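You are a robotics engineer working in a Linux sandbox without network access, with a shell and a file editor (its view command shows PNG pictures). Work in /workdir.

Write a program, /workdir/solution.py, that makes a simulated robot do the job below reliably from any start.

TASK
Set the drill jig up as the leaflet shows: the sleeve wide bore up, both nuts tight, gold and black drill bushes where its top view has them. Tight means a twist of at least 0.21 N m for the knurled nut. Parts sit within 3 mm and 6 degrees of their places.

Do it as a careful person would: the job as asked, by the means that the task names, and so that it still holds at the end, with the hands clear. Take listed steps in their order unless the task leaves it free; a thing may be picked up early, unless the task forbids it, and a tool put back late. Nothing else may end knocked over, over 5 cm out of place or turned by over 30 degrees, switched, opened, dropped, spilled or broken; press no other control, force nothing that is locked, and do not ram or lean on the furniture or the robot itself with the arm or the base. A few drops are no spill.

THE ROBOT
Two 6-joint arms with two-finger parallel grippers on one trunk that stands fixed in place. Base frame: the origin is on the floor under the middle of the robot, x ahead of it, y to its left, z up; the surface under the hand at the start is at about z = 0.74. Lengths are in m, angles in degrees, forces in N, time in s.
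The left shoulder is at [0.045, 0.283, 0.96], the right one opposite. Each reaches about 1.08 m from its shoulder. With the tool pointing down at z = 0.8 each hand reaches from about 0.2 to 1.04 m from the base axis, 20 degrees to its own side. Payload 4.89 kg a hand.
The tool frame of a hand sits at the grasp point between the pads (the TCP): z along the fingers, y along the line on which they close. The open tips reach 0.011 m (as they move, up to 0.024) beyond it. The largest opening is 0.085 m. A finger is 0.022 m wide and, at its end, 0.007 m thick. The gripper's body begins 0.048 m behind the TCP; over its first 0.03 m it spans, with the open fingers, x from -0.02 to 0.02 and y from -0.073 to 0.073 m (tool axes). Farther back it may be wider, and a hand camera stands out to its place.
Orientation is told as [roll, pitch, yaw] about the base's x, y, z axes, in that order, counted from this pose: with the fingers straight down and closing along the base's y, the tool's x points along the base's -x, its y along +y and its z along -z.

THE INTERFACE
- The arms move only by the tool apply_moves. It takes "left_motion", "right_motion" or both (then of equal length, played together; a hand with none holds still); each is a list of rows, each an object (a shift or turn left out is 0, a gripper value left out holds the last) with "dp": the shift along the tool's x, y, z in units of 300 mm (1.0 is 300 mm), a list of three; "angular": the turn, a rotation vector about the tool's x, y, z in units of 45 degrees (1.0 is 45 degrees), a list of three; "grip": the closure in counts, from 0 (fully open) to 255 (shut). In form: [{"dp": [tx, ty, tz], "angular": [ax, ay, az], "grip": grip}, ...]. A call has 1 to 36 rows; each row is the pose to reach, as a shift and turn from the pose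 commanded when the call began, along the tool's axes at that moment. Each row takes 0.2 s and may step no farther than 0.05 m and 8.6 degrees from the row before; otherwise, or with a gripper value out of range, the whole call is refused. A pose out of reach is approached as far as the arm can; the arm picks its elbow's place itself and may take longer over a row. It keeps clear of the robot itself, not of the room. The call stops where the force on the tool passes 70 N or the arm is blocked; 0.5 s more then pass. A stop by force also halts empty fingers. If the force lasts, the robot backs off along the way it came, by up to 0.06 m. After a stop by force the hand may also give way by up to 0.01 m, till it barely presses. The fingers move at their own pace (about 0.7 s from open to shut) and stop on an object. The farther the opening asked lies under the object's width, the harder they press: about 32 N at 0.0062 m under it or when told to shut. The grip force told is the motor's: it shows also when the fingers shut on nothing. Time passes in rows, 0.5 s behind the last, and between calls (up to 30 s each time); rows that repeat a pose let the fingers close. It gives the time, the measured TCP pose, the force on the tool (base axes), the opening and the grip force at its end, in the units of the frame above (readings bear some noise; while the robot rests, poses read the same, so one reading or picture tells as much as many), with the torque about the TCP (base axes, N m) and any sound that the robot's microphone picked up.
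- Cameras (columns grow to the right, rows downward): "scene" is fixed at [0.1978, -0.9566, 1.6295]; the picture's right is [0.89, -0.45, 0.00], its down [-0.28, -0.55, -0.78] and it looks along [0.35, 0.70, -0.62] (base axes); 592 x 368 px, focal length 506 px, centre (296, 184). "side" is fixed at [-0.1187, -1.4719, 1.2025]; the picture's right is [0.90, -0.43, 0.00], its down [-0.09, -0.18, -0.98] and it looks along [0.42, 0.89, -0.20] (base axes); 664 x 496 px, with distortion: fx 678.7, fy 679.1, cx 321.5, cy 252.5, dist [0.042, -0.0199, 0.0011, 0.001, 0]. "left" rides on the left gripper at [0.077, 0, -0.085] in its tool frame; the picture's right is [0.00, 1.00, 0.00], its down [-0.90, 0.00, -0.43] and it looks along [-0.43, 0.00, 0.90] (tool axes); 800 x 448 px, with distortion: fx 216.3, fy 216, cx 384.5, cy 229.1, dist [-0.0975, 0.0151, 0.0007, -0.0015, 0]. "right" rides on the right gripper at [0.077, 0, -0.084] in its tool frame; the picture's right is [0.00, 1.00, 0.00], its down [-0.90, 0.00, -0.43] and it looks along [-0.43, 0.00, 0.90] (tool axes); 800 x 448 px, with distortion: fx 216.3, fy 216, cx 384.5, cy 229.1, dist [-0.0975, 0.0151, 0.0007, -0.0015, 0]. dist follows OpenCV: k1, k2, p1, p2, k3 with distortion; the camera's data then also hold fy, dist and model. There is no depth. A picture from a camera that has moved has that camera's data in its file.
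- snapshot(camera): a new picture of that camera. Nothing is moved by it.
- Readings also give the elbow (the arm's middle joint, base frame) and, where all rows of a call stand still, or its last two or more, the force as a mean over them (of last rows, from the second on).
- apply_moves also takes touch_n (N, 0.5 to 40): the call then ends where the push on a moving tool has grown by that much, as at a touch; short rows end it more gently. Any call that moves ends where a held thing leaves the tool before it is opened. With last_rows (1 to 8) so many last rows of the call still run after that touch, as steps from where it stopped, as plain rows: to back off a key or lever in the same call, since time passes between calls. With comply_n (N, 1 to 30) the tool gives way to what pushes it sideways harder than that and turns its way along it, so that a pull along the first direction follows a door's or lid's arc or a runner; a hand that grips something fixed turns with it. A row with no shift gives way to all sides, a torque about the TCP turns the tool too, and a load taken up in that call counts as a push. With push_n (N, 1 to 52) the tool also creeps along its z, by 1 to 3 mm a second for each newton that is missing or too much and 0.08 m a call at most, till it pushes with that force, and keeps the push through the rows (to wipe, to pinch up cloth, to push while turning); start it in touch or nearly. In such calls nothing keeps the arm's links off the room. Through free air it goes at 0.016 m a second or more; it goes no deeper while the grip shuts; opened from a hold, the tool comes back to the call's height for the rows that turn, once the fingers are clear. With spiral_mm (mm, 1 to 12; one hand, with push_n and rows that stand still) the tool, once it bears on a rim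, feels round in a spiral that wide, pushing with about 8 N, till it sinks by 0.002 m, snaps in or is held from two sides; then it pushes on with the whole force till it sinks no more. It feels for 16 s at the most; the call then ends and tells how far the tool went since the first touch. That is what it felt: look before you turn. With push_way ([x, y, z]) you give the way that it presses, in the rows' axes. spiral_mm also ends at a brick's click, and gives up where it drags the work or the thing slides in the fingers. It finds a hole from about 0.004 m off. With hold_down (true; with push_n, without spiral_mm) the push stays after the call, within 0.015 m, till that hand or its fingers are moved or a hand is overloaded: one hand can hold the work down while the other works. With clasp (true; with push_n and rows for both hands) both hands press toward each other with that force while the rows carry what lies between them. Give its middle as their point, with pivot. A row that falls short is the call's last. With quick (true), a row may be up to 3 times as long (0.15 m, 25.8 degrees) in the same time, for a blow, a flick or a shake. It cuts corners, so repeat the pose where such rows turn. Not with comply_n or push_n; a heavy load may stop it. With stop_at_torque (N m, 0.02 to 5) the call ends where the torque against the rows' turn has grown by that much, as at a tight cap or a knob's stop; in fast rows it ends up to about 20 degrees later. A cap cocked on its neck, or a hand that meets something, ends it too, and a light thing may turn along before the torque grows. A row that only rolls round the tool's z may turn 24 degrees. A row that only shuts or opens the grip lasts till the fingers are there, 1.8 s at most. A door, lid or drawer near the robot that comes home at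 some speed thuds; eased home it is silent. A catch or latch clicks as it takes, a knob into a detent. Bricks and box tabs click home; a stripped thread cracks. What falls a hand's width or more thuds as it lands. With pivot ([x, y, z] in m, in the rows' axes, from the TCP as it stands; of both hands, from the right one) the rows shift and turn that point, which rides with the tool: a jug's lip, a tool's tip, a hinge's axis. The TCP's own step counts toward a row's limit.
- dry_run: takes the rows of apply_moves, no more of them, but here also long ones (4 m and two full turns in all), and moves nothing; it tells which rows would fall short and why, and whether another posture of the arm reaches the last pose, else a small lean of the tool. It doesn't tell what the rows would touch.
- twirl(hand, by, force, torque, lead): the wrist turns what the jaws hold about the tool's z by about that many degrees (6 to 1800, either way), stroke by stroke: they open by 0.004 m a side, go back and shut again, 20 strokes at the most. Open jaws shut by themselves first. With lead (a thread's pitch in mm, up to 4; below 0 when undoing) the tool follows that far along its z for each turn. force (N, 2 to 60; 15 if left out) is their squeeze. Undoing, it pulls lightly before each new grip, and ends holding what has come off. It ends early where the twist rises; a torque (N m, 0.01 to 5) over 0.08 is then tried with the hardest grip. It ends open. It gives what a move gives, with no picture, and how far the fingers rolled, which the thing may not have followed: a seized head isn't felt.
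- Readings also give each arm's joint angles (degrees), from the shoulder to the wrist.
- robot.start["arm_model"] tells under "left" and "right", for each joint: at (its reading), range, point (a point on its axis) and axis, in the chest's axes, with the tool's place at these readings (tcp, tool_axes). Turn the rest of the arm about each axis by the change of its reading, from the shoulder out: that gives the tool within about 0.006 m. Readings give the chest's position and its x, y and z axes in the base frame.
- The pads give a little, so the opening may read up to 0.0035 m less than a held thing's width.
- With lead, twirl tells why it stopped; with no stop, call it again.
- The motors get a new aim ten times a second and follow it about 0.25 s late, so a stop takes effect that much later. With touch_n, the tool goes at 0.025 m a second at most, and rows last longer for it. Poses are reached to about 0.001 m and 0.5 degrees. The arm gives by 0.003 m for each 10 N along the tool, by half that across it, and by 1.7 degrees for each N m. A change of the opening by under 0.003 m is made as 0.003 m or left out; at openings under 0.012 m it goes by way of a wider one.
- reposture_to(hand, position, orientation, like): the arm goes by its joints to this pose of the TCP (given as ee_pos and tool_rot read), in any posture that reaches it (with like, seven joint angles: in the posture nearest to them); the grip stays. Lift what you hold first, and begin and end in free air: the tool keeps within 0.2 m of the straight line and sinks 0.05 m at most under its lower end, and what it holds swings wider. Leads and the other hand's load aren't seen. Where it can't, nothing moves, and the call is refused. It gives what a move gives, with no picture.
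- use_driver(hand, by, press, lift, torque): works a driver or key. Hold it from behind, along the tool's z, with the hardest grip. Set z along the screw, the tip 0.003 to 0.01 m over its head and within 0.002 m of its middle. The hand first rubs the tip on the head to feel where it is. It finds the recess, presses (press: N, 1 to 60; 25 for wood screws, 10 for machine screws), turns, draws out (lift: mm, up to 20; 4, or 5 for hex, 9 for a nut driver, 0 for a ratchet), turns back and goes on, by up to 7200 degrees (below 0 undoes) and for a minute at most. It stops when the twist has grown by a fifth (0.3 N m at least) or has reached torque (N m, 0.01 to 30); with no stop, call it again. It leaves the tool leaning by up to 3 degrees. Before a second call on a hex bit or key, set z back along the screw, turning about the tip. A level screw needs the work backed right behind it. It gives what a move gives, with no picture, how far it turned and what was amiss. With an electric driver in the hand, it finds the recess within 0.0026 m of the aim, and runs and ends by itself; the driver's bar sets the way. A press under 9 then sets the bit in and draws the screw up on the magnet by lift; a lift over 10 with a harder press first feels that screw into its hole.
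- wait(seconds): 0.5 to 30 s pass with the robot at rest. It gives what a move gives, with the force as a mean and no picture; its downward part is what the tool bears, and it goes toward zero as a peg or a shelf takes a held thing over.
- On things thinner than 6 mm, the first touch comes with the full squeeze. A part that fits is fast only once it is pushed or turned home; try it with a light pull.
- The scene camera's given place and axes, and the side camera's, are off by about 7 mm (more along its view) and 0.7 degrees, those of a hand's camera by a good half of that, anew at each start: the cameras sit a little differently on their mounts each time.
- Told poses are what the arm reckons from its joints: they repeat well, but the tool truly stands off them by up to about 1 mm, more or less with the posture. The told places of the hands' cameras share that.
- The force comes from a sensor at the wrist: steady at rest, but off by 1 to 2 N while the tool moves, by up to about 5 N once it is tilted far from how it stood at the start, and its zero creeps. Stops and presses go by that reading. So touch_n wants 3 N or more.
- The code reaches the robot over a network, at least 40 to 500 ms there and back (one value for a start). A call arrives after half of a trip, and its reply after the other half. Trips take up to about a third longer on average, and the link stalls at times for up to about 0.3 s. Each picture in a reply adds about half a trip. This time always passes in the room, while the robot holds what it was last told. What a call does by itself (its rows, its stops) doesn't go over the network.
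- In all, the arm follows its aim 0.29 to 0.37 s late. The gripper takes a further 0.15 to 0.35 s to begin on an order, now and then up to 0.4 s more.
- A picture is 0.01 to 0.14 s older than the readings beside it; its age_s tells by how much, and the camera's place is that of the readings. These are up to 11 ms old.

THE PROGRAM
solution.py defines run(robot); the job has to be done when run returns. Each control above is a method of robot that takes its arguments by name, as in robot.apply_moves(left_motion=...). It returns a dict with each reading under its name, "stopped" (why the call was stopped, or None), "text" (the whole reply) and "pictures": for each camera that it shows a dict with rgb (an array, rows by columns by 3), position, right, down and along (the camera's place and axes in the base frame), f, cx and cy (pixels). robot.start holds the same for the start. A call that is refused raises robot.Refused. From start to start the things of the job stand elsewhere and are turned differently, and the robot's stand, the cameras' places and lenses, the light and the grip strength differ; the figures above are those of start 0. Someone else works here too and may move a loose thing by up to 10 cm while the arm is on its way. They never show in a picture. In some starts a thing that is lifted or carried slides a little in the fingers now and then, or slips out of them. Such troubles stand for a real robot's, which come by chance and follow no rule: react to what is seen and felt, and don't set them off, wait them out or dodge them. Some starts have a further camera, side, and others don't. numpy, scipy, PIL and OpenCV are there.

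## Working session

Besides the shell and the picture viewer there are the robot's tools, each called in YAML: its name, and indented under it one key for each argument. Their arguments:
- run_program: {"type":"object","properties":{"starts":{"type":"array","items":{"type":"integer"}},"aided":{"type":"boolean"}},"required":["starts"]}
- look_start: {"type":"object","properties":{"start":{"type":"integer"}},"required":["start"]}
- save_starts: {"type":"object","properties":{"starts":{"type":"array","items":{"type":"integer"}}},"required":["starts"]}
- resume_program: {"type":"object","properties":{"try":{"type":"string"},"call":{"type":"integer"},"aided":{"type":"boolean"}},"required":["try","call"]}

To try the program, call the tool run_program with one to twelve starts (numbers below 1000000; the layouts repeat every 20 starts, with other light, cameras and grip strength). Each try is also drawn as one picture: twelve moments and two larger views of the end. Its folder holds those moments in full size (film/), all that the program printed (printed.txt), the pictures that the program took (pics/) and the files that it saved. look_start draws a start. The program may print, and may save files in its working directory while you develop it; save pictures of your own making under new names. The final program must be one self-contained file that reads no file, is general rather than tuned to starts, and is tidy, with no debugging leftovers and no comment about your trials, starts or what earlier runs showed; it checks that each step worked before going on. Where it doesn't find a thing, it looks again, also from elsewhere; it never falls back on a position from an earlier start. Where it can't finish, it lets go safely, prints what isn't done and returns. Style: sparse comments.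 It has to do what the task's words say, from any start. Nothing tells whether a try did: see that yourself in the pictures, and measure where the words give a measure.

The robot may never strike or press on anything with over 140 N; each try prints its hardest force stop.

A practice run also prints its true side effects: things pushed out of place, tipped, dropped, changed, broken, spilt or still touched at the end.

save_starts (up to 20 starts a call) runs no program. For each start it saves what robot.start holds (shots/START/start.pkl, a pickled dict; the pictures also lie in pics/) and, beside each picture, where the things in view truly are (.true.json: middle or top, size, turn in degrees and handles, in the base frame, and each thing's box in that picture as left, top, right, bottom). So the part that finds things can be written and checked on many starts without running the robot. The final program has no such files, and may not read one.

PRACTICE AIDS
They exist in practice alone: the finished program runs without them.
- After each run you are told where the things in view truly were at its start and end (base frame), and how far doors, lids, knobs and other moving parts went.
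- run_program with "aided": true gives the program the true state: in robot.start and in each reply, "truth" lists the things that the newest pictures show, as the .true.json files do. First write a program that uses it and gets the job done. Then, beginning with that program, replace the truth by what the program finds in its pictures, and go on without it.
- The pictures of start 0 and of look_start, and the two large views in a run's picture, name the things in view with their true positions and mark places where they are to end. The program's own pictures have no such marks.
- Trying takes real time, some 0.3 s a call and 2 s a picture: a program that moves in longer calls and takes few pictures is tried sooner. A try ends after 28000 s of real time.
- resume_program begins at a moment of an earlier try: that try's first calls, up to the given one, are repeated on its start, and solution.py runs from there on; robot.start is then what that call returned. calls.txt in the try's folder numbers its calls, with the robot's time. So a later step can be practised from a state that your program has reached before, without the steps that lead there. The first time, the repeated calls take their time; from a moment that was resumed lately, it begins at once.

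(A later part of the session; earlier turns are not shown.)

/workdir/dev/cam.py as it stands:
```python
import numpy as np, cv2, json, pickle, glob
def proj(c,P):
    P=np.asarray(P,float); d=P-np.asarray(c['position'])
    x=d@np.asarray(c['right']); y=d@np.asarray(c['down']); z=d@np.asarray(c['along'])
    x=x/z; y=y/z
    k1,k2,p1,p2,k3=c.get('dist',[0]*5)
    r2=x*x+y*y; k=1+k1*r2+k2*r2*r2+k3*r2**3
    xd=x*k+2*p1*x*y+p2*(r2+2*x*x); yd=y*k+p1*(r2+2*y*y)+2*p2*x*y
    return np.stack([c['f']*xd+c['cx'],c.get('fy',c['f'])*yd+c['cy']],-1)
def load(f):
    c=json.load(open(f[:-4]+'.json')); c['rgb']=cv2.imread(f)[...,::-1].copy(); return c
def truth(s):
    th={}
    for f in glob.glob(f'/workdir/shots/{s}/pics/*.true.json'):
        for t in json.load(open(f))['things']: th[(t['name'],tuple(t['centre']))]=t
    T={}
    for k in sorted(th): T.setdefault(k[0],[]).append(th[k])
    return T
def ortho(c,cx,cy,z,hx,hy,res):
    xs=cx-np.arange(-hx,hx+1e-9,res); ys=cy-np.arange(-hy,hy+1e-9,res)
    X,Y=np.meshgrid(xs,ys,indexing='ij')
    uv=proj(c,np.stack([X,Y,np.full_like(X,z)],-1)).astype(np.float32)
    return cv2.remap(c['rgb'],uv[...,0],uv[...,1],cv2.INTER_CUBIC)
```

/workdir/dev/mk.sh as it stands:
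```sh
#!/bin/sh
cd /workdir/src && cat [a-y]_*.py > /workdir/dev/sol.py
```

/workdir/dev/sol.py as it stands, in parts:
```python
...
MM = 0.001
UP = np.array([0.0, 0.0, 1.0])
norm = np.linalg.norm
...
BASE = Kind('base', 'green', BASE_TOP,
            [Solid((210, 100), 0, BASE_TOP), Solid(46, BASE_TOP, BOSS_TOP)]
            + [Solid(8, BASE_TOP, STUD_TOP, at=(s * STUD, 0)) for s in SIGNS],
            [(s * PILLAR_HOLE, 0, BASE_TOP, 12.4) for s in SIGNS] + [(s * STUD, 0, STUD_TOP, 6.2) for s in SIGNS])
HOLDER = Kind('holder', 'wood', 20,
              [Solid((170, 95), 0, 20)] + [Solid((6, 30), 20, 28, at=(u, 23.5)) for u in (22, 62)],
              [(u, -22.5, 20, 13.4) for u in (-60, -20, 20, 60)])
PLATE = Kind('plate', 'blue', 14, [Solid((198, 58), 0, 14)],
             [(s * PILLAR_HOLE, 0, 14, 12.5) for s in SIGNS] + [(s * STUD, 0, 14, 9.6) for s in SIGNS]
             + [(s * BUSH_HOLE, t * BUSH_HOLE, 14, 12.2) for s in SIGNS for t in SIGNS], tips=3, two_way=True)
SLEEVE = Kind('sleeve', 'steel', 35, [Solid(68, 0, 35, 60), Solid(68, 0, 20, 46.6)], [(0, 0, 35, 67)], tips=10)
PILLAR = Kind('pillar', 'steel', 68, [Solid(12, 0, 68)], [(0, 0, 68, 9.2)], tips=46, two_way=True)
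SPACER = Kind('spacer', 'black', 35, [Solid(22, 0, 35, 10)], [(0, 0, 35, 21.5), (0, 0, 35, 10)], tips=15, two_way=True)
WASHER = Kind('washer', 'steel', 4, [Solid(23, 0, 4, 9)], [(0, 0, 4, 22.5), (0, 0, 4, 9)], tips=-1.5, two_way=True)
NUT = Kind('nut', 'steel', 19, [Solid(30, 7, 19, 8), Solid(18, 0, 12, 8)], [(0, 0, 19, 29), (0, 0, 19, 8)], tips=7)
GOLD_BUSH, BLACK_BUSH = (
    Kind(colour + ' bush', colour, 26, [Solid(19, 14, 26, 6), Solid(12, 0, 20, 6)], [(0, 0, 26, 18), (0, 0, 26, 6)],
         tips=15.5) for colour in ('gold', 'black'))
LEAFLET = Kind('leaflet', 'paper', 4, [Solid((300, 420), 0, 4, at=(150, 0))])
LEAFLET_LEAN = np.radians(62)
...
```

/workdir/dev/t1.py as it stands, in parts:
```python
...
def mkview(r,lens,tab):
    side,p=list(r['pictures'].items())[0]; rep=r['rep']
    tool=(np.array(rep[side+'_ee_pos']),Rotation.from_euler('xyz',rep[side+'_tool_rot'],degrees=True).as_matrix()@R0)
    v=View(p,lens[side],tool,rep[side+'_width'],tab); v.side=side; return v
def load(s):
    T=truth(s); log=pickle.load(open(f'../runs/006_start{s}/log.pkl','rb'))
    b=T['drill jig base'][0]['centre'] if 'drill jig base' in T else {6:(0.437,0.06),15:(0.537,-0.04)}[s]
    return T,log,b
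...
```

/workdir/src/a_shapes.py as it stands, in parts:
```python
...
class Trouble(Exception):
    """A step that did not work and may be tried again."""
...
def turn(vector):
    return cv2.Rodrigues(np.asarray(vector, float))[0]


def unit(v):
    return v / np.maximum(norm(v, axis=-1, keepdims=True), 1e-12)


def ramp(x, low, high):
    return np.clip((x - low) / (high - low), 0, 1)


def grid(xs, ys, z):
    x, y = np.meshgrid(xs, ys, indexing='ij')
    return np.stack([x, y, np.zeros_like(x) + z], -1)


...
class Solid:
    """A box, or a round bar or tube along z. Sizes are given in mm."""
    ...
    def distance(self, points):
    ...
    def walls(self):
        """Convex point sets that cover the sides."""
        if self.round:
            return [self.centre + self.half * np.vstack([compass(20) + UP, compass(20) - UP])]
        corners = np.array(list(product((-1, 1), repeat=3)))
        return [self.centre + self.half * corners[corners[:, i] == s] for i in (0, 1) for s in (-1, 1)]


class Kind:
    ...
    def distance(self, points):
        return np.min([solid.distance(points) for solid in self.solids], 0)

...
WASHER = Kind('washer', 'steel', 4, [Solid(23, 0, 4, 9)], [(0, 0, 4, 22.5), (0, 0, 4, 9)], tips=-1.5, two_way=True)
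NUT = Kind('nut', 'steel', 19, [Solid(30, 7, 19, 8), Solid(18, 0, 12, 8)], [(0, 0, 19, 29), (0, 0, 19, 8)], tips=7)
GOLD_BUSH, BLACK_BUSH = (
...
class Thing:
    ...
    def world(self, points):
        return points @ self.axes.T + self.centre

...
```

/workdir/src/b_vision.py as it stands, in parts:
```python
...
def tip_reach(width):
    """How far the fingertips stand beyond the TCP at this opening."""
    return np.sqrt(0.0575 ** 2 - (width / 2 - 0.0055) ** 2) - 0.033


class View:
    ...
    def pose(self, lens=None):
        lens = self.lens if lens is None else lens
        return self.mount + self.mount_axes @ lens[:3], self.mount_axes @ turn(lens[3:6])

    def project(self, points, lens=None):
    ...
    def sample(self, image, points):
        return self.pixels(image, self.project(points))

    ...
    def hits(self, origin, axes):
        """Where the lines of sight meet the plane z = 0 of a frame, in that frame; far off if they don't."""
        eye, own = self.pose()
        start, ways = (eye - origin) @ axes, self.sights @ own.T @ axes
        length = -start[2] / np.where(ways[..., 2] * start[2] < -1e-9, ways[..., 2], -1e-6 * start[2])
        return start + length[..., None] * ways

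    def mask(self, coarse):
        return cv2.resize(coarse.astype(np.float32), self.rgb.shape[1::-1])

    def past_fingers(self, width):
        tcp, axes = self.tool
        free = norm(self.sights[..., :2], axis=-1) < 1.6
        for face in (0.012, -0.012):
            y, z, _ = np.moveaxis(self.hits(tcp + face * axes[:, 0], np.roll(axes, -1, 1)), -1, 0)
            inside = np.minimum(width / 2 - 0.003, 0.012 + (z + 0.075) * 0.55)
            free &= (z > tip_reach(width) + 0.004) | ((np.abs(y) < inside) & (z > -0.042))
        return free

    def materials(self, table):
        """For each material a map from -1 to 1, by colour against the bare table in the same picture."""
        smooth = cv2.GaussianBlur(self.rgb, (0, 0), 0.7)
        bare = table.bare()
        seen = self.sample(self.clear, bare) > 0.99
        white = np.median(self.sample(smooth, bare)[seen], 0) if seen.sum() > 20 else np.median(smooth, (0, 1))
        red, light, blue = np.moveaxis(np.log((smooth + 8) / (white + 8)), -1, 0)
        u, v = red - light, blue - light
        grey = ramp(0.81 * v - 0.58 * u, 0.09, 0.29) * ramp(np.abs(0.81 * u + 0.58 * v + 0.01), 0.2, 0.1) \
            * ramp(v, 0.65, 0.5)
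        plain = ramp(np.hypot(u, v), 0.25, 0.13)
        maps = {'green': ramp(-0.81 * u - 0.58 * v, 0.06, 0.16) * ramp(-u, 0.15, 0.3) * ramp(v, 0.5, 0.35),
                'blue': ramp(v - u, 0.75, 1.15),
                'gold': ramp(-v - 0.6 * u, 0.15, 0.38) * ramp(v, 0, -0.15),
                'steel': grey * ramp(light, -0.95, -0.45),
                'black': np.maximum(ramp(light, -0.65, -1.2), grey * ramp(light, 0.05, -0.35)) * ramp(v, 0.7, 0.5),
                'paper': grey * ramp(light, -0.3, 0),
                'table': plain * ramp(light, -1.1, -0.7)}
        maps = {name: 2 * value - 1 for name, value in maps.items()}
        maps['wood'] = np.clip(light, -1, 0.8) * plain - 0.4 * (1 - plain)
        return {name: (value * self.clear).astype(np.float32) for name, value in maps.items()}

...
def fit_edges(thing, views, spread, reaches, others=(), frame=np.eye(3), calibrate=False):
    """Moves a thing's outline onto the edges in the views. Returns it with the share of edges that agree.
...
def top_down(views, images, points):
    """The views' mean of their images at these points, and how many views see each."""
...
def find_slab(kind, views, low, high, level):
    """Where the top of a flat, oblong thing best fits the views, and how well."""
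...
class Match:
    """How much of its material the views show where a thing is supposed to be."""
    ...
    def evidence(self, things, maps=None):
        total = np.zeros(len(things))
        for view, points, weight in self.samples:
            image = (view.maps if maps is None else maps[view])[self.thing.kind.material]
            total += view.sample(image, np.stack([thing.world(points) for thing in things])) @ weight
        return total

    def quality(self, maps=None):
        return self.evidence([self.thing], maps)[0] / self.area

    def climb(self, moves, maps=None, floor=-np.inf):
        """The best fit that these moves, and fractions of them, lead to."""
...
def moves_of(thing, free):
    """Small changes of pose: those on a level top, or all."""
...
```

View /workdir/dev/m.png

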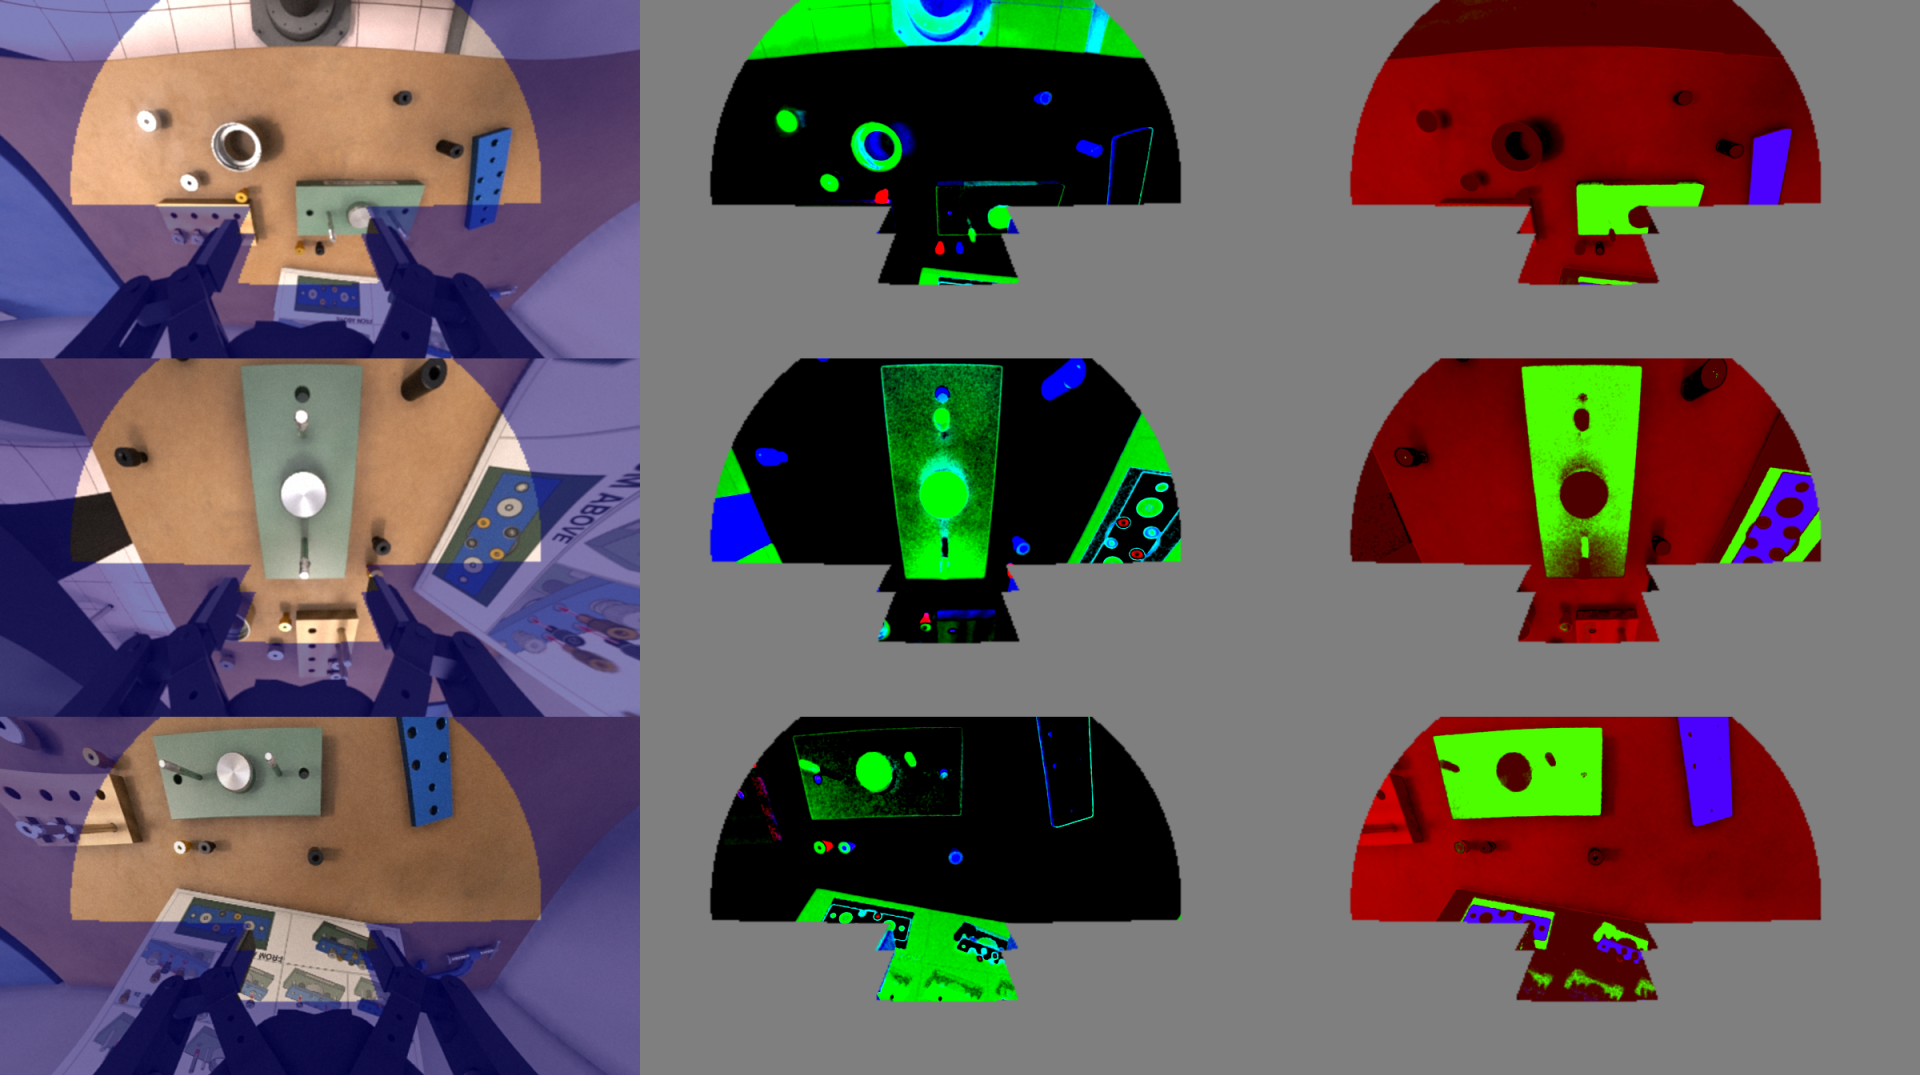

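```bash
cd /workdir/src && python3 - <<'E'
import re
s=open('b_vision.py').read()
s=s.replace("for face in (0.012, -0.012):","for face in np.linspace(-0.012, 0.012, 7):")
s=s.replace("""            inside = np.minimum(width / 2 - 0.003, 0.012 + (z + 0.075) * 0.55)
            free &= (z > tip_reach(width) + 0.004) | ((np.abs(y) < inside) & (z > -0.042))""","""            free &= (z > tip_reach(width) + 0.004) | ((np.abs(y) < width / 2 - 0.003) & (z > -0.04))""")
a=s.index("        grey = ramp(0.81"); b=s.index("        maps = {name: 2 *")
s=s[:a]+"""        cool, tint = 0.81 * v - 0.58 * u, 0.81 * u + 0.58 * v
        grey = ramp(cool, 0.09, 0.29) * ramp(tint, -0.12, -0.04) * ramp(v, 0.65, 0.5)
        plain = ramp(np.hypot(u, v), 0.25, 0.13)
        glare = ramp(smooth[..., 0], 225, 245)
        maps = {'green': ramp(tint, -0.04, -0.14) * ramp(u, -0.15, -0.3) * ramp(v, 0.5, 0.35),
                'blue': ramp(v - u, 0.75, 1.15),
                'gold': np.maximum(ramp(-v - 0.6 * u, 0.15, 0.38) * ramp(v, 0, -0.15), 0.5 * glare * (1 - plain)),
                'steel': grey * ramp(light, -1.1, -0.5),
                'black': np.maximum(ramp(light, -0.65, -1.2) * ramp(v, 0.7, 0.5), grey * ramp(light, 0.5, -0.4)),
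                'paper': ramp(cool, 0.09, 0.25) * ramp(light, -0.3, 0),
                'table': plain * ramp(light, -1.1, -0.7)}
"""+s[b:]
open('b_vision.py','w').write(s)
E
cat > c_scene.py <<'E'

# ---------------------------------------------------------------- the table and what is on it

SMALL = ([SLEEVE], [SPACER, GOLD_BUSH, BLACK_BUSH], [NUT, PILLAR, WASHER])
SEARCHED = ('steel', 'black', 'gold')


class Scene:
    def __init__(self):
        self.level = 0.74
        self.low, self.high = np.array([0.4, -0.45]), np.array([0.7, 0.45])
        self.base = self.holder = self.leaflet = None
        self.loose, self.fitted = [], []

    def bare(self):
        return grid(np.linspace(self.low[0] + 0.03, self.low[0] + 0.38, 20),
                    np.linspace(self.low[1] + 0.03, self.high[1] - 0.03, 50), self.level)

    def things(self):
        everything = [self.base, self.holder, self.leaflet, *self.loose, *self.fitted]
        return [thing for thing in everything if thing and not thing.lost]

    def slabs(self):
        return [thing for thing in self.things() if thing.kind in (BASE, HOLDER, PLATE)]

    def floor(self, points):
        """The height of the level top under each point."""
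        height = np.full(points.shape[:-1], self.level)
        for slab in self.slabs():
            over = np.all(np.abs((points - slab.centre)[..., :2] @ slab.axes[:2, :2]) < slab.kind.body.half[:2], -1)
            if slab.tilt < 3:
                height = np.where(over, np.maximum(height, slab.centre[2] + slab.kind.half), height)
        return height

    def survey_room(self, views):
        """Finds the table's edges and the leaflet."""
        step = 0.004
        xs, ys = self.base.centre[0] + np.arange(-0.4, 0.5, step), self.base.centre[1] + np.arange(-0.9, 0.9, step)
        images = [np.dstack([view.maps['table'], view.maps['paper']]) for view in views]
        seen, count = top_down(views, images, grid(xs, ys, self.level))
        table, paper = np.moveaxis(seen * (count > 0.5)[..., None], -1, 0)

        def edge(profile):
            return np.cumsum(profile - 1e-3).argmax()

        ahead, middle = np.searchsorted(xs, self.base.centre[0]), len(ys) // 2
        across = table[ahead - 40:ahead + 30].mean(0)
        near = ahead - edge(table[ahead::-1, middle - 100:middle + 100].mean(1))
        self.low = np.array([xs[near], ys[middle - edge(across[middle::-1])]])
        self.high = np.array([xs[ahead] + 0.36, ys[middle + edge(across[middle:])]])

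        behind = (xs > xs[ahead] + 0.1)[:, None] & (np.abs(ys - ys[middle]) < 0.4)
        white = cv2.morphologyEx(((paper > 0.3) & behind).astype(np.uint8), cv2.MORPH_CLOSE, np.ones((3, 3)))
        total, labels, stats, _ = cv2.connectedComponentsWithStats(white)
        if total < 2 or stats[1:, cv2.CC_STAT_WIDTH].max() * step < 0.3:
            raise Trouble('the leaflet is not in sight')
        white = labels == 1 + stats[1:, cv2.CC_STAT_WIDTH].argmax()
        columns = np.flatnonzero(white.any(0))
        x, y = xs[white.argmax(0)[columns]], ys[columns]
        slopes = np.linspace(-0.3, 0.3, 61)
        gaps = x - slopes[:, None] * y
        agree = np.abs(gaps - np.percentile(gaps, 25, axis=1)[:, None]) < 1.2 * step
        foot = agree[agree.sum(1).argmax()]
        slope, offset = np.polyfit(y[foot], x[foot], 1)
        centre = (y[foot].min() + y[foot].max()) / 2
        self.leaflet = Thing(LEAFLET, [slope * centre + offset, centre, self.level],
                             turn(-np.arctan(slope) * UP) @ turn([0, -LEAFLET_LEAN, 0]))

    def unexplained(self, view, known):
        """The view's maps, less what is off the table or belongs to a known thing."""
        on_table = view.hits(self.level * UP, np.eye(3))[..., :2]
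        keep = np.all((on_table > self.low + 0.004) & (on_table < self.high + [0.3, -0.004]), -1)
        on_leaflet = view.hits(self.leaflet.centre, self.leaflet.axes) - LEAFLET.body.centre
        keep &= np.any(np.abs(on_leaflet[..., :2]) > LEAFLET.body.half[:2] + [0.006, 0.02], -1)
        keep = view.mask(keep)
        maps = {name: np.minimum(view.maps[name], keep) for name in (*SEARCHED, 'blue')}
        for thing in known:
            self.explain(thing, view, maps)
        return maps

    @staticmethod
    def explain(thing, view, maps):
        cover = np.zeros(view.clear.shape, np.uint8)
        for solid in thing.kind.solids:
            for wall in solid.walls():
                hull = cv2.convexHull(np.round(view.project(thing.world(wall))).astype(np.int32))
                cv2.fillConvexPoly(cover, hull, 1)
        cover = cv2.dilate(cover, np.ones((5, 5))) > 0
        for name in {'steel', 'black', thing.kind.material} & set(SEARCHED):
            maps[name][cover] = np.minimum(maps[name][cover], -0.2)

    def holder_places(self):
        holder = self.holder
        places = [(PILLAR, u, v, 0.029) for u, v in product((-0.06, -0.02, 0.02, 0.06), (-0.0225, 0.0225)) if min(u, v) < 0]
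        places += [(WASHER, u, 0.0235, 0.020) for u in (0.022, 0.062)]
        return [Thing(kind, holder.world(np.array(place)), np.eye(3)) for kind, *place in places]

    def scan(self, views, low, high, places=(), skip=()):
        """The small parts that the views show in this stretch of table. places: where else to try them."""
        known = [thing for thing in self.things() if thing not in self.loose or thing.kind is PLATE or thing in skip]
        known.remove(self.leaflet)
        maps = {view: self.unexplained(view, known) for view in views}
        step, rise, pad = 2.5 * MM, 0.004, 16
        points = grid(*[np.arange(a - pad * step, b + pad * step, step) for a, b in zip(low, high)], 0)
        points[..., 2] = self.floor(points)
        images = [np.dstack([maps[view][name] for name in SEARCHED]) for view in views]
        layers = [top_down(views, images, points + height * UP) for height in np.arange(0, 0.073, rise)]
        volume = np.array([np.moveaxis(mean * (count > 1.5)[..., None], -1, 0) for mean, count in layers])
        points = points[pad:-pad, pad:-pad]
        rows, columns = points.shape[:2]

        def seeds(kind):
            surface, normals, _ = kind.surface
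            for rests in kind.rests():
                scores = []
                for axes, height in rests:
                    top = (surface @ axes.T)[normals @ axes[2] > 0.7][:60] + height * UP
                    cells = np.round(top / [step, step, rise]).astype(int) + [pad, pad, 0]
                    scores.append(np.mean([volume[k, SEARCHED.index(kind.material), i:i + rows, j:j + columns]
                                           for i, j, k in cells], 0))
                score, which = np.max(scores, 0), np.argmax(scores, 0)
                peaks = np.argwhere((score == maximum_filter(score, 9)) & (score > 0.05))
                for i, j in sorted(peaks, key=lambda at: -score[tuple(at)])[:10]:
                    axes, height = rests[which[i, j]]
                    yield Thing(kind, points[i, j] + height * UP, axes)

        def fits_in(thing):
            skin = thing.skin
            return all(other.distance(skin).min() > -0.003 for other in known + [self.leaflet])

        found = []
        for kinds in SMALL:
            matches = []
            for seed in (seed for kind in kinds for seed in seeds(kind)):
                if any(other.distance(seed.centre) < -MM for other in known):
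                    continue
                match = Match(seed, views, known).climb(moves_of(seed, False), maps)
                if match.quality(maps) > 0:
                    free = match.climb(moves_of(match.thing, True), maps, self.level)
                    better = free.evidence([free.thing], maps) > 1.2 * match.evidence([match.thing], maps)
                    matches += [m for m in ([free, match] if better else [match]) if fits_in(m.thing)]
            for place in [*places, *self.holder_places()]:
                if place.kind in kinds and np.all((place.centre[:2] > low) & (place.centre[:2] < high)):
                    matches.append(Match(place, views, known).climb(np.eye(6)[:2] * MM, maps))
            while matches := [m for m in matches if m.quality(maps) > 0.25 and len(m.samples) > 1]:
                best = max(matches, key=lambda m: m.evidence([m.thing], maps)[0])
                best.thing.quality = best.quality(maps)
                found.append(best.thing)
                known.append(best.thing)
                matches.remove(best)
                for view in views:
                    self.explain(best.thing, view, maps[view])
        return found

E
cd ../dev; ./mk.sh; cat > t2.py <<'E'
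from t1 import *
NAME={'sleeve':'undrilled steel sleeve','pillar':'guide pillar','spacer':'spacer','washer':'thick washer','nut':'knurled nut','gold bush':'drill bush','black bush':'drill bush','holder':'jig parts holder','plate':'jig plate'}
def cmp(th,T):
    c=np.array([t['centre'] for t in T[NAME[th.kind.name]]]); d=th.centre-c; d=d[np.argmin(norm(d,axis=1))]
    return f"{th.kind.name} {np.round(d*1e3,1).tolist()} tilt {th.tilt:.0f} q {getattr(th,'quality',0):.2f}"
def setup(s):
    T,log,b=load(s); lens={'left':np.zeros(10),'right':np.zeros(10)}
    S=Scene()
    mk=lambda:[(t,mkview(r,lens,S)) for t,r in log if t in('survey','cal')]
    V=mk(); S.base,sc=find_slab(BASE,[v for t,v in V if t=='survey'],(.3,-.3),(.9,.3),.74)
    for side in('right','left'):
        S.base,sh=fit_edges(S.base,[v for t,v in V if v.side==side][2:],[.01,.01,0,0,0,.05],(7,5,3,2,1.5),calibrate=True)
    S.survey_room([v for t,v in V if t=='survey'])
    V=mk(); return T,S,V,b
if __name__=='__main__':
  for s in map(int,sys.argv[1:]):
    T,S,V,b=setup(s); vs=[v for t,v in V if t=='survey']
    print('==',s,np.round((S.base.centre[:2]-b[:2])*1e3,2),np.round(S.low-b[:2],3),np.round(S.high-b[:2],3),'leaflet',np.round(S.leaflet.centre[:2]-b[:2],3),round(np.degrees(np.arctan2(-S.leaflet.axes[0,1],S.leaflet.axes[1,1])),1),[(np.round(np.array(t['centre'][:2])-b[:2],3),t['yaw']+90) for t in T.get('leaflet',[])])
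    t0=time.time(); out=[]
    for kind in (HOLDER,PLATE):
        th,sc=find_slab(kind,vs,S.low,(b[0]+.2,S.high[1]),.74); th,sh=fit_edges(th,vs,[.01,.01,0,0,0,.1],(4,2,1.5)); th.quality=sc; out.append(cmp(th,T)+f' share {sh:.2f}')
        if kind is HOLDER: S.holder=th
        else: S.loose.append(th)
    t1=time.time(); F=S.scan(vs,S.low,S.high)
    print(round(t1-t0,1),round(time.time()-t1,1),len(F),' | '.join(out+[cmp(f,T) for f in F]))
E
python3 t2.py 6 12 13 15 16 17
```

```text
== 6 [-1.23 -0.25] [-0.237 -0.596] [0.359 0.596] leaflet [ 0.196 -0.084] 3.1 [(array([ 0.287, -0.079]), 3.0)]
1.7 3.9 10 holder [0.6, 0.4, -4.0] tilt 0 q 0.92 share 0.87 | plate [-0.6, -0.4, 0.0] tilt 0 q 1.57 share 0.91 | sleeve [-0.6, -0.5, 0.5] tilt 0 q 0.93 | spacer [-0.4, -0.2, 0.5] tilt 0 q 0.64 | spacer [-1.0, 0.0, 0.5] tilt 0 q 0.52 | black bush [-0.5, -0.1, 0.0] tilt 0 q 0.45 | gold bush [0.3, 0.5, 0.0] tilt 0 q 0.58 | black bush [-0.1, -1.0, 0.0] tilt 0 q 0.61 | gold bush [0.6, 0.5, 0.0] tilt 0 q 0.56 | nut [0.8, 0.9, -0.5] tilt 0 q 0.95 | nut [-0.1, 0.8, -0.5] tilt 0 q 0.99 | pillar [0.5, -0.3, 0.0] tilt 0 q 0.63
== 12 [ 0.04 -0.16] [-0.236 -0.6  ] [0.36  0.596] leaflet [ 0.205 -0.13 ] 6.5 []
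1.8 3.5 10 holder [-0.6, -0.7, -4.0] tilt 0 q 1.00 share 0.96 | plate [0.1, -0.5, 0.0] tilt 0 q 1.68 share 0.96 | sleeve [-0.3, -0.5, 0.5] tilt 0 q 0.78 | spacer [-1.3, 0.7, 0.5] tilt 0 q 0.61 | gold bush [0.3, -0.8, 0.0] tilt 0 q 0.74 | spacer [-0.3, -0.0, 0.5] tilt 0 q 0.61 | black bush [-0.7, -1.3, 0.0] tilt 0 q 0.51 | gold bush [-0.2, -0.2, 0.0] tilt 0 q 0.57 | black bush [-0.8, -0.9, 0.0] tilt 0 q 0.42 | nut [-1.6, 0.1, -0.5] tilt 0 q 0.90 | nut [-1.5, -0.4, -0.5] tilt 0 q 0.94 | pillar [-0.9, -0.3, 0.0] tilt 0 q 0.33
== 13 [0.22 0.18] [-0.236 -0.6  ] [0.36  0.596] leaflet [ 0.215 -0.06 ] -4.8 []
1.8 3.5 10 holder [-0.6, 0.5, -4.0] tilt 0 q 0.96 share 0.91 | plate [-0.1, -0.1, 0.0] tilt 0 q 1.75 share 0.96 | sleeve [0.2, 0.1, 0.5] tilt 0 q 0.33 | gold bush [0.2, 0.6, 0.0] tilt 0 q 0.67 | spacer [-0.2, 0.2, 0.5] tilt 0 q 0.56 | spacer [-0.2, 0.6, 0.5] tilt 0 q 0.58 | black bush [-0.2, -0.7, 0.0] tilt 0 q 0.62 | black bush [-0.9, 0.1, 0.0] tilt 0 q 0.34 | nut [-1.0, 0.3, -0.5] tilt 0 q 0.89 | nut [-1.2, 1.4, -0.5] tilt 0 q 0.95 | pillar [-0.9, -0.1, 0.0] tilt 0 q 0.74 | pillar [-0.3, 0.6, 0.0] tilt 0 q 0.81
== 15 [ 0.41 -0.24] [-0.236 -0.596] [0.36  0.596] leaflet [ 0.2   -0.034] 4.3 [(array([ 0.291, -0.024]), 4.0)]
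1.9 3.4 9 holder [0.3, 1.0, -4.0] tilt 0 q 0.91 share 0.97 | plate [-0.0, -0.4, 0.0] tilt 0 q 1.62 share 0.92 | sleeve [2.3, 0.1, 0.5] tilt 0 q 0.61 | gold bush [5.7, -3.2, 4.7] tilt 70 q 0.86 | spacer [0.8, -0.4, 0.5] tilt 0 q 0.58 | spacer [0.2, -0.4, 0.5] tilt 0 q 0.53 | black bush [0.3, -1.0, 0.0] tilt 0 q 0.48 | black bush [0.2, 0.0, 0.0] tilt 0 q 0.42 | nut [-0.2, 0.8, -0.5] tilt 0 q 0.89 | nut [-1.0, 1.3, -0.5] tilt 0 q 0.84 | pillar [0.2, 0.4, 0.0] tilt 0 q 0.43
== 16 [0.11 0.45] [-0.236 -0.596] [0.36 0.6 ] leaflet [0.21 0.06] -11.6 []
1.8 4.2 12 holder [-0.6, -0.0, -4.0] tilt 0 q 0.88 share 0.90 | plate [0.3, 0.3, 0.0] tilt 0 q 1.64 share 0.90 | sleeve [-0.5, -0.0, 0.5] tilt 0 q 0.94 | gold bush [0.9, -0.2, 0.0] tilt 0 q 0.74 | black bush [15.2, 162.5, 0.0] tilt 0 q 0.86 | spacer [-0.1, 0.5, 0.5] tilt 0 q 0.55 | gold bush [0.5, 0.5, 0.0] tilt 0 q 0.55 | black bush [-0.4, -1.2, 0.0] tilt 0 q 0.47 | black bush [0.4, 0.2, 0.0] tilt 0 q 0.59 | nut [-0.5, 0.2, -0.5] tilt 0 q 0.94 | nut [-0.9, 0.3, -0.5] tilt 0 q 0.91 | pillar [0.0, 0.2, 0.0] tilt 0 q 0.79 | pillar [-0.3, -0.8, 0.0] tilt 0 q 0.50 | pillar [312.7, 6.2, -5.0] tilt 0 q 0.39
== 17 [-0.1   0.26] [-0.236 -0.6  ] [0.36  0.596] leaflet [ 0.208 -0.128] -0.0 []
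1.9 3.8 11 holder [0.8, -1.2, -4.0] tilt 0 q 0.97 share 0.87 | plate [-0.3, -0.4, 0.0] tilt 0 q 1.62 share 0.80 | sleeve [-0.6, -0.5, 0.5] tilt 0 q 0.96 | spacer [-1.0, 0.3, 0.5] tilt 0 q 0.58 | black bush [0.0, -2.0, 0.0] tilt 0 q 0.45 | gold bush [0.5, -1.6, 0.5] tilt 90 q 0.58 | gold bush [0.8, -2.6, 0.0] tilt 0 q 0.71 | black bush [0.9, -0.6, 0.0] tilt 0 q 0.41 | spacer [0.1, 0.3, 0.5] tilt 0 q 0.60 | nut [0.1, -0.5, -0.5] tilt 0 q 0.96 | nut [1.1, -0.6, -0.5] tilt 0 q 0.99 | pillar [1.2, -1.6, 0.0] tilt 0 q 0.81 | pillar [0.8, -1.7, 0.0] tilt 0 q 0.75
```

```bash
cd /workdir/dev && cat > v10.py <<'E'
from t2 import *
ims=[]
def orth(v,c,z,h=.03,res=.00015):
    P=grid(c[0]-np.arange(-h,h,res),c[1]-np.arange(-h,h,res),z); im=cv2.remap(v.rgb,v.project(P).astype(np.float32),None,cv2.INTER_CUBIC).clip(0,255)
    im=(255*(im/255)**.8).astype(np.uint8); k=round(.01/res)
    for i in range(0,7): im[min(int(i*.01/res),399),::6]=(0,255,255); im[::6,min(int(i*.01/res),399)]=(0,255,255)
    return im
def vert(v,c,h=.03,res=.00015):
    e=v.pose()[0]; d=unit(np.r_[c[:2]-e[:2],0]); s=np.cross(d,UP); a=np.arange(-h,h,res)
    P=np.r_[c[:2],.76]+a[None,:,None]*s-a[:,None,None]*UP
    im=cv2.remap(v.rgb,v.project(P).astype(np.float32),None,cv2.INTER_CUBIC).clip(0,255); im=(255*(im/255)**.8).astype(np.uint8)
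    for i in range(0,7): im[min(int(i*.01/res),399),::6]=(0,255,255); im[::6,min(int(i*.01/res),399)]=(0,255,255)
    return im
for s in (15,17):
    T,S,V,b=setup(s)
    c=[t for t in T['drill bush'] if t['tilt']>45][0]['centre']; c=np.array(c)
    vs=sorted([v for t,v in V if v.sample(v.clear,c[None])[0]>.9],key=lambda v:norm(v.pose()[0]-c))
    ims+=[orth(v,c,.7495) for v in vs[:2]]
T,S,V,b=setup(16); c=np.array(T['undrilled steel sleeve'][0]['centre']); vs=sorted([v for t,v in V if v.sample(v.clear,c[None])[0]>.9],key=lambda v:norm((v.pose()[0]-c)[:2]))
ims+=[orth(vs[0],c+[.01,.01,0],.775),orth(vs[1],c+[.01,.01,0],.775)]
# low views of nuts
log=pickle.load(open('log5.pkl','rb')); L=[]
for t,r in log:
    v=mkview(r,{'left':np.zeros(10),'right':np.zeros(10)},Scene()); 
    if t.split()[0] in('sleeve','pillar','spacer','plate'):
        for c in ([.73,-.184,.75],[.771,.004,.75]):
            d=v.pose()[0]-c; uv=v.project(np.array([c]))[0]
            if 20<uv[0]<780 and 10<uv[1]<400: L.append((d[2]/norm(d)+norm(d),len(L),v,np.array(c)))
L.sort(); ims+=[vert(v,c) for _,_,v,c in L[:6]]
cv2.imwrite('m.png',np.vstack([np.hstack(ims[i:i+4]) for i in range(0,12,4)])[...,::-1])
E
python3 v10.py
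```

```text
(no output)
```

View /workdir/dev/m.png

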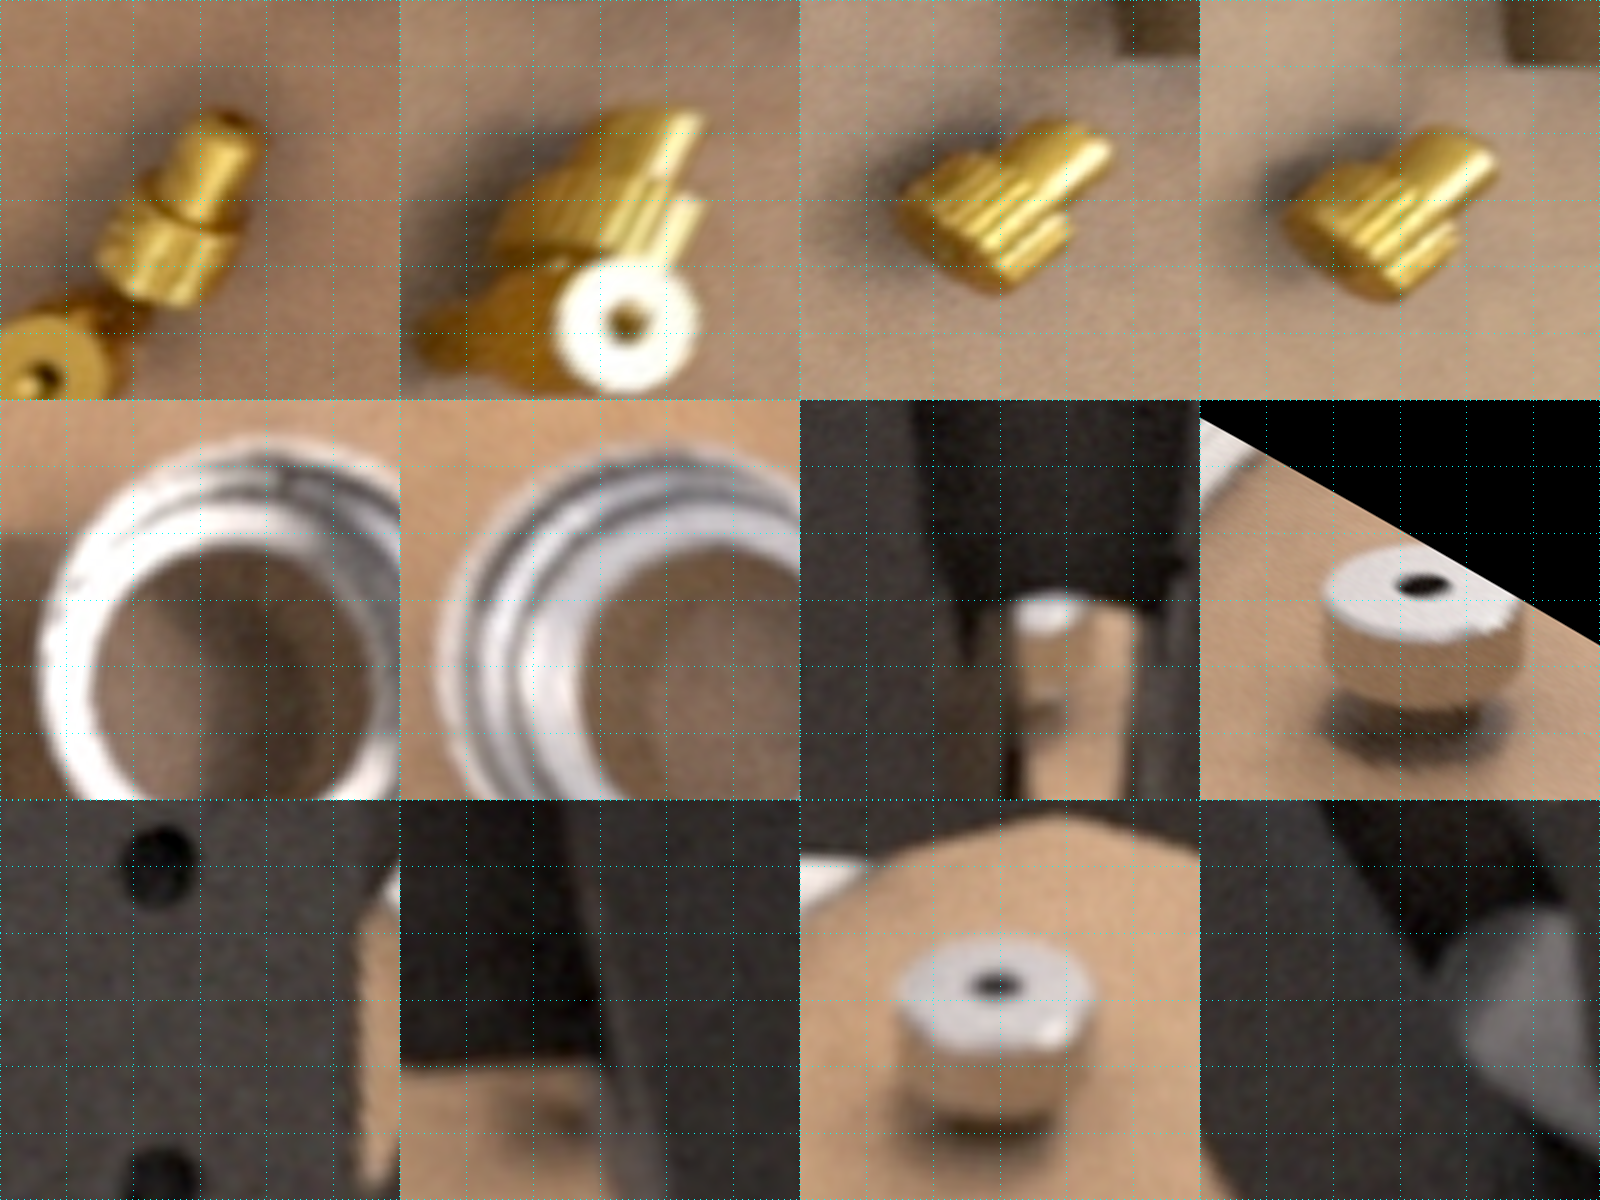

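```bash
cd /workdir/src && python3 - <<'E'
s=open('a_shapes.py').read()
s=s.replace("[Solid(30, 7, 19, 8), Solid(18, 0, 12, 8)]","[Solid(30, 8, 19, 8), Solid(20, 0, 12, 8)]")
open('a_shapes.py','w').write(s)
s=open('b_vision.py').read()
s=s.replace("""        return self.evidence([self.thing], maps)[0] / self.area
""","""        \"\"\"From -1 to 1. What the maps put down to other things counts neither for nor against, up to a half.\"\"\"
        own, whole = self.evidence([self.thing], maps)[0], self.evidence([self.thing])[0]
        return own / max(self.area - (whole - own), self.area / 2)
""")
s=s.replace("ramp(light, -0.65, -1.2) * ramp(v, 0.7, 0.5)","ramp(light, -0.55, -1.1) * ramp(v, 0.7, 0.5)")
open('b_vision.py','w').write(s)
s=open('c_scene.py').read()
a=s.index("    def unexplained"); b=s.index("    def holder_places")
s=s[:a]+'''    def unexplained(self, view, known):
        """The view's maps, less what is off the table or belongs to a known thing."""
        on_table = view.hits(self.level * UP, np.eye(3))
        keep = np.all((on_table[..., :2] > self.low + 0.004) & (on_table[..., :2] < self.high + [0.3, -0.004]), -1)
        foot = (on_table - self.leaflet.centre) @ self.leaflet.axes
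        keep &= (foot[..., 0] < -0.002) | (np.abs(foot[..., 1]) > LEAFLET.body.half[1] + 0.02)
        board = view.hits(self.leaflet.centre, self.leaflet.axes) - LEAFLET.body.centre
        keep &= np.any(np.abs(board[..., :2]) > LEAFLET.body.half[:2] + [0.004, 0.02], -1)
        keep = view.mask(keep)
        maps = {name: np.minimum(view.maps[name], keep) for name in (*SEARCHED, 'blue')}
        for thing in known:
            self.explain(thing, view, maps)
        return maps

    @staticmethod
    def explain(thing, view, maps):
        cover = np.zeros(view.clear.shape, np.uint8)
        for solid in thing.kind.solids:
            for wall in solid.walls():
                hull = cv2.convexHull(np.round(view.project(thing.world(wall))).astype(np.int32))
                cv2.fillConvexPoly(cover, hull, 1)
        cover = cv2.dilate(cover, np.ones((3, 3))) > 0
        for name in {'black', thing.kind.material, 'black' if thing.kind is HOLDER else 'steel'} & set(SEARCHED):
            maps[name][cover] = np.minimum(maps[name][cover], 0)

'''+s[b:]
a=s.index("        found = []\n")
s=s[:a]+'''        def accept(matches, least):
            while matches := [m for m in matches if m.quality(maps) > least and len(m.samples) > 1]:
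                best = max(matches, key=lambda m: m.evidence([m.thing], maps)[0] * m.quality(maps) ** 0.5)
                best.thing.quality = best.quality(maps)
                matches.remove(best)
                if best.thing in placed or fits_in(best.thing):
                    found.append(best.thing)
                    known.append(best.thing)
                    for view in views:
                        self.explain(best.thing, view, maps[view])

        found, placed = [], []
        for kinds in SMALL:
            resting = [Match(seed, views, known).climb(moves_of(seed, False), maps)
                       for kind in kinds for seed in seeds(kind) if fits_in(seed, 0.006)]
            for place in [*places, *self.holder_places()]:
                if place.kind in kinds and np.all((place.centre[:2] > low) & (place.centre[:2] < high)):
                    match = Match(place, views, known).climb(np.eye(6)[:2] * MM, maps)
                    if norm(match.thing.centre - place.centre) < 0.006:
                        resting.append(match)
                        placed.append(match.thing)
            accept(resting, 0.45)
            rest = [m for m in resting if m.quality(maps) > 0 and m.thing not in found]
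            leaning = [m.climb(moves_of(m.thing, True), maps, self.level) for m in rest if m.thing not in placed]
            accept([m for m in leaning if m.quality(maps) > max(n.quality(maps) for n in rest if n.thing.near(m.thing)) + 0.15], 0.45)
            accept(rest, 0.25)
        return found

'''
s=s.replace("""        def fits_in(thing):
            skin = thing.skin
            return all(other.distance(skin).min() > -0.003 for other in known + [self.leaflet])
""","""        def fits_in(thing, overlap=0.003):
            skin = thing.skin
            return all(other.distance(skin).min() > -overlap for other in known + [self.leaflet] if other.near(thing))
""")
open('c_scene.py','w').write(s)
E
cd ../dev; ./mk.sh; python3 t2.py 6 12 13 15 16 17 | grep -v == | sed 's/tilt 0 //g; s/, / /g'
```

```text
1.7 3.5 13 holder [0.6 0.4 -4.0] q 0.92 share 0.87 | plate [-0.6 -0.4 0.0] q 1.57 share 0.91 | sleeve [-0.6 -0.5 0.5] q 0.93 | black bush [-8.0 137.4 0.0] q 0.89 | black bush [6.0 83.4 0.0] q 0.97 | black bush [-0.5 -0.1 0.0] q 0.51 | black bush [-0.1 -1.0 0.0] q 0.64 | gold bush [0.3 0.5 0.0] q 0.58 | gold bush [0.6 0.5 0.0] q 0.56 | nut [1.1 0.6 -0.5] q 0.95 | nut [-0.1 0.5 -0.5] q 0.99 | washer [-0.3 0.9 0.0] q 0.89 | washer [0.4 0.4 0.0] q 0.81 | pillar [0.7 -0.3 0.0] q 0.77 | pillar [0.5 -0.3 0.0] q 0.67
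1.8 3.1 13 holder [-0.6 -0.7 -4.0] q 1.00 share 0.96 | plate [0.1 -0.5 0.0] q 1.68 share 0.96 | sleeve [-0.3 -0.5 0.5] q 0.79 | black bush [12.8 358.6 0.0] tilt 180 q 0.94 | black bush [-73.0 351.5 0.0] q 0.93 | gold bush [0.3 -0.8 0.0] q 0.74 | black bush [-0.7 -0.9 0.0] q 0.55 | gold bush [-0.2 -0.2 0.0] q 0.57 | black bush [-0.8 -0.5 0.0] q 0.49 | nut [-1.6 -0.0 -0.5] q 0.90 | nut [-1.5 -0.4 -0.5] q 0.94 | washer [-0.8 -0.2 0.0] q 0.88 | washer [-1.0 0.2 0.0] q 0.89 | pillar [-1.3 -0.3 0.0] q 0.60 | pillar [-0.4 -0.3 0.0] q 0.43
1.8 3.3 12 holder [-0.6 0.5 -4.0] q 0.96 share 0.91 | plate [-0.1 -0.1 0.0] q 1.75 share 0.96 | sleeve [0.2 0.4 0.5] q 0.32 | gold bush [0.2 0.6 0.0] q 0.67 | black bush [13.8 208.9 0.0] q 0.94 | black bush [-166.7 219.8 0.0] q 0.96 | black bush [-0.2 -0.7 0.0] q 0.65 | black bush [-0.5 0.4 0.0] q 0.39 | nut [-1.2 0.3 -0.5] q 0.90 | nut [-1.2 1.4 -0.5] q 0.96 | washer [-1.8 0.7 0.0] q 0.82 | washer [-1.0 0.6 0.0] q 0.83 | pillar [-0.9 -0.2 0.0] q 0.83 | pillar [-0.3 0.5 0.0] q 0.84
1.8 2.9 13 holder [0.3 1.0 -4.0] q 0.91 share 0.97 | plate [-0.0 -0.4 0.0] q 1.62 share 0.92 | sleeve [2.3 0.1 0.5] q 0.76 | gold bush [1.3 0.0 0.0] q 0.81 | black bush [-61.8 60.8 0.0] q 0.95 | black bush [8.2 189.4 0.0] q 0.92 | black bush [0.3 -1.0 0.0] q 0.52 | black bush [0.2 0.0 0.0] q 0.49 | gold bush [-2.2 1.6 0.6] tilt 64 q 0.60 | nut [-0.2 0.8 -0.5] q 0.90 | nut [-0.2 1.3 -0.5] q 0.85 | washer [0.0 1.0 0.0] q 0.90 | washer [-0.1 1.4 0.0] q 0.89 | pillar [0.6 0.3 0.0] q 0.86 | pillar [0.2 0.5 0.0] q 0.63
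1.7 3.7 14 holder [-0.6 -0.0 -4.0] q 0.88 share 0.90 | plate [0.3 0.3 0.0] q 1.64 share 0.90 | sleeve [-0.5 -0.0 0.5] q 0.94 | black bush [15.2 162.5 0.0] q 0.89 | gold bush [0.9 -0.2 0.0] q 0.74 | black bush [68.2 93.5 0.0] q 0.92 | black bush [-0.4 -0.8 0.0] q 0.54 | gold bush [0.5 0.5 0.0] q 0.55 | black bush [0.4 0.2 0.0] q 0.63 | nut [-0.1 0.2 -0.5] q 0.94 | nut [-0.5 -0.0 -0.5] q 0.91 | washer [-0.6 0.8 0.0] q 0.85 | washer [-0.4 0.5 0.0] q 0.88 | pillar [0.0 -0.2 0.0] q 0.93 | pillar [-0.3 -0.7 0.0] q 0.78 | pillar [312.7 6.2 -5.0] q 0.67
1.9 3.5 13 holder [0.8 -1.2 -4.0] q 0.97 share 0.87 | plate [-0.3 -0.4 0.0] q 1.62 share 0.80 | sleeve [-0.6 -0.5 0.5] q 0.96 | black bush [-144.9 297.9 0.0] q 0.95 | spacer [0.3 0.0 0.5] q 0.68 | black bush [0.0 -2.0 0.0] q 0.51 | gold bush [0.8 -2.6 0.0] q 0.71 | gold bush [0.5 -1.6 0.5] tilt 90 q 0.58 | black bush [0.9 -0.2 0.0] q 0.47 | nut [0.5 -0.5 -0.5] q 0.95 | nut [1.1 -0.6 -0.5] q 0.99 | washer [0.3 -1.8 0.0] q 0.93 | washer [1.1 -1.4 0.0] q 0.91 | pillar [0.8 -1.7 0.0] q 0.81 | pillar [1.2 -1.6 0.0] q 0.81
```

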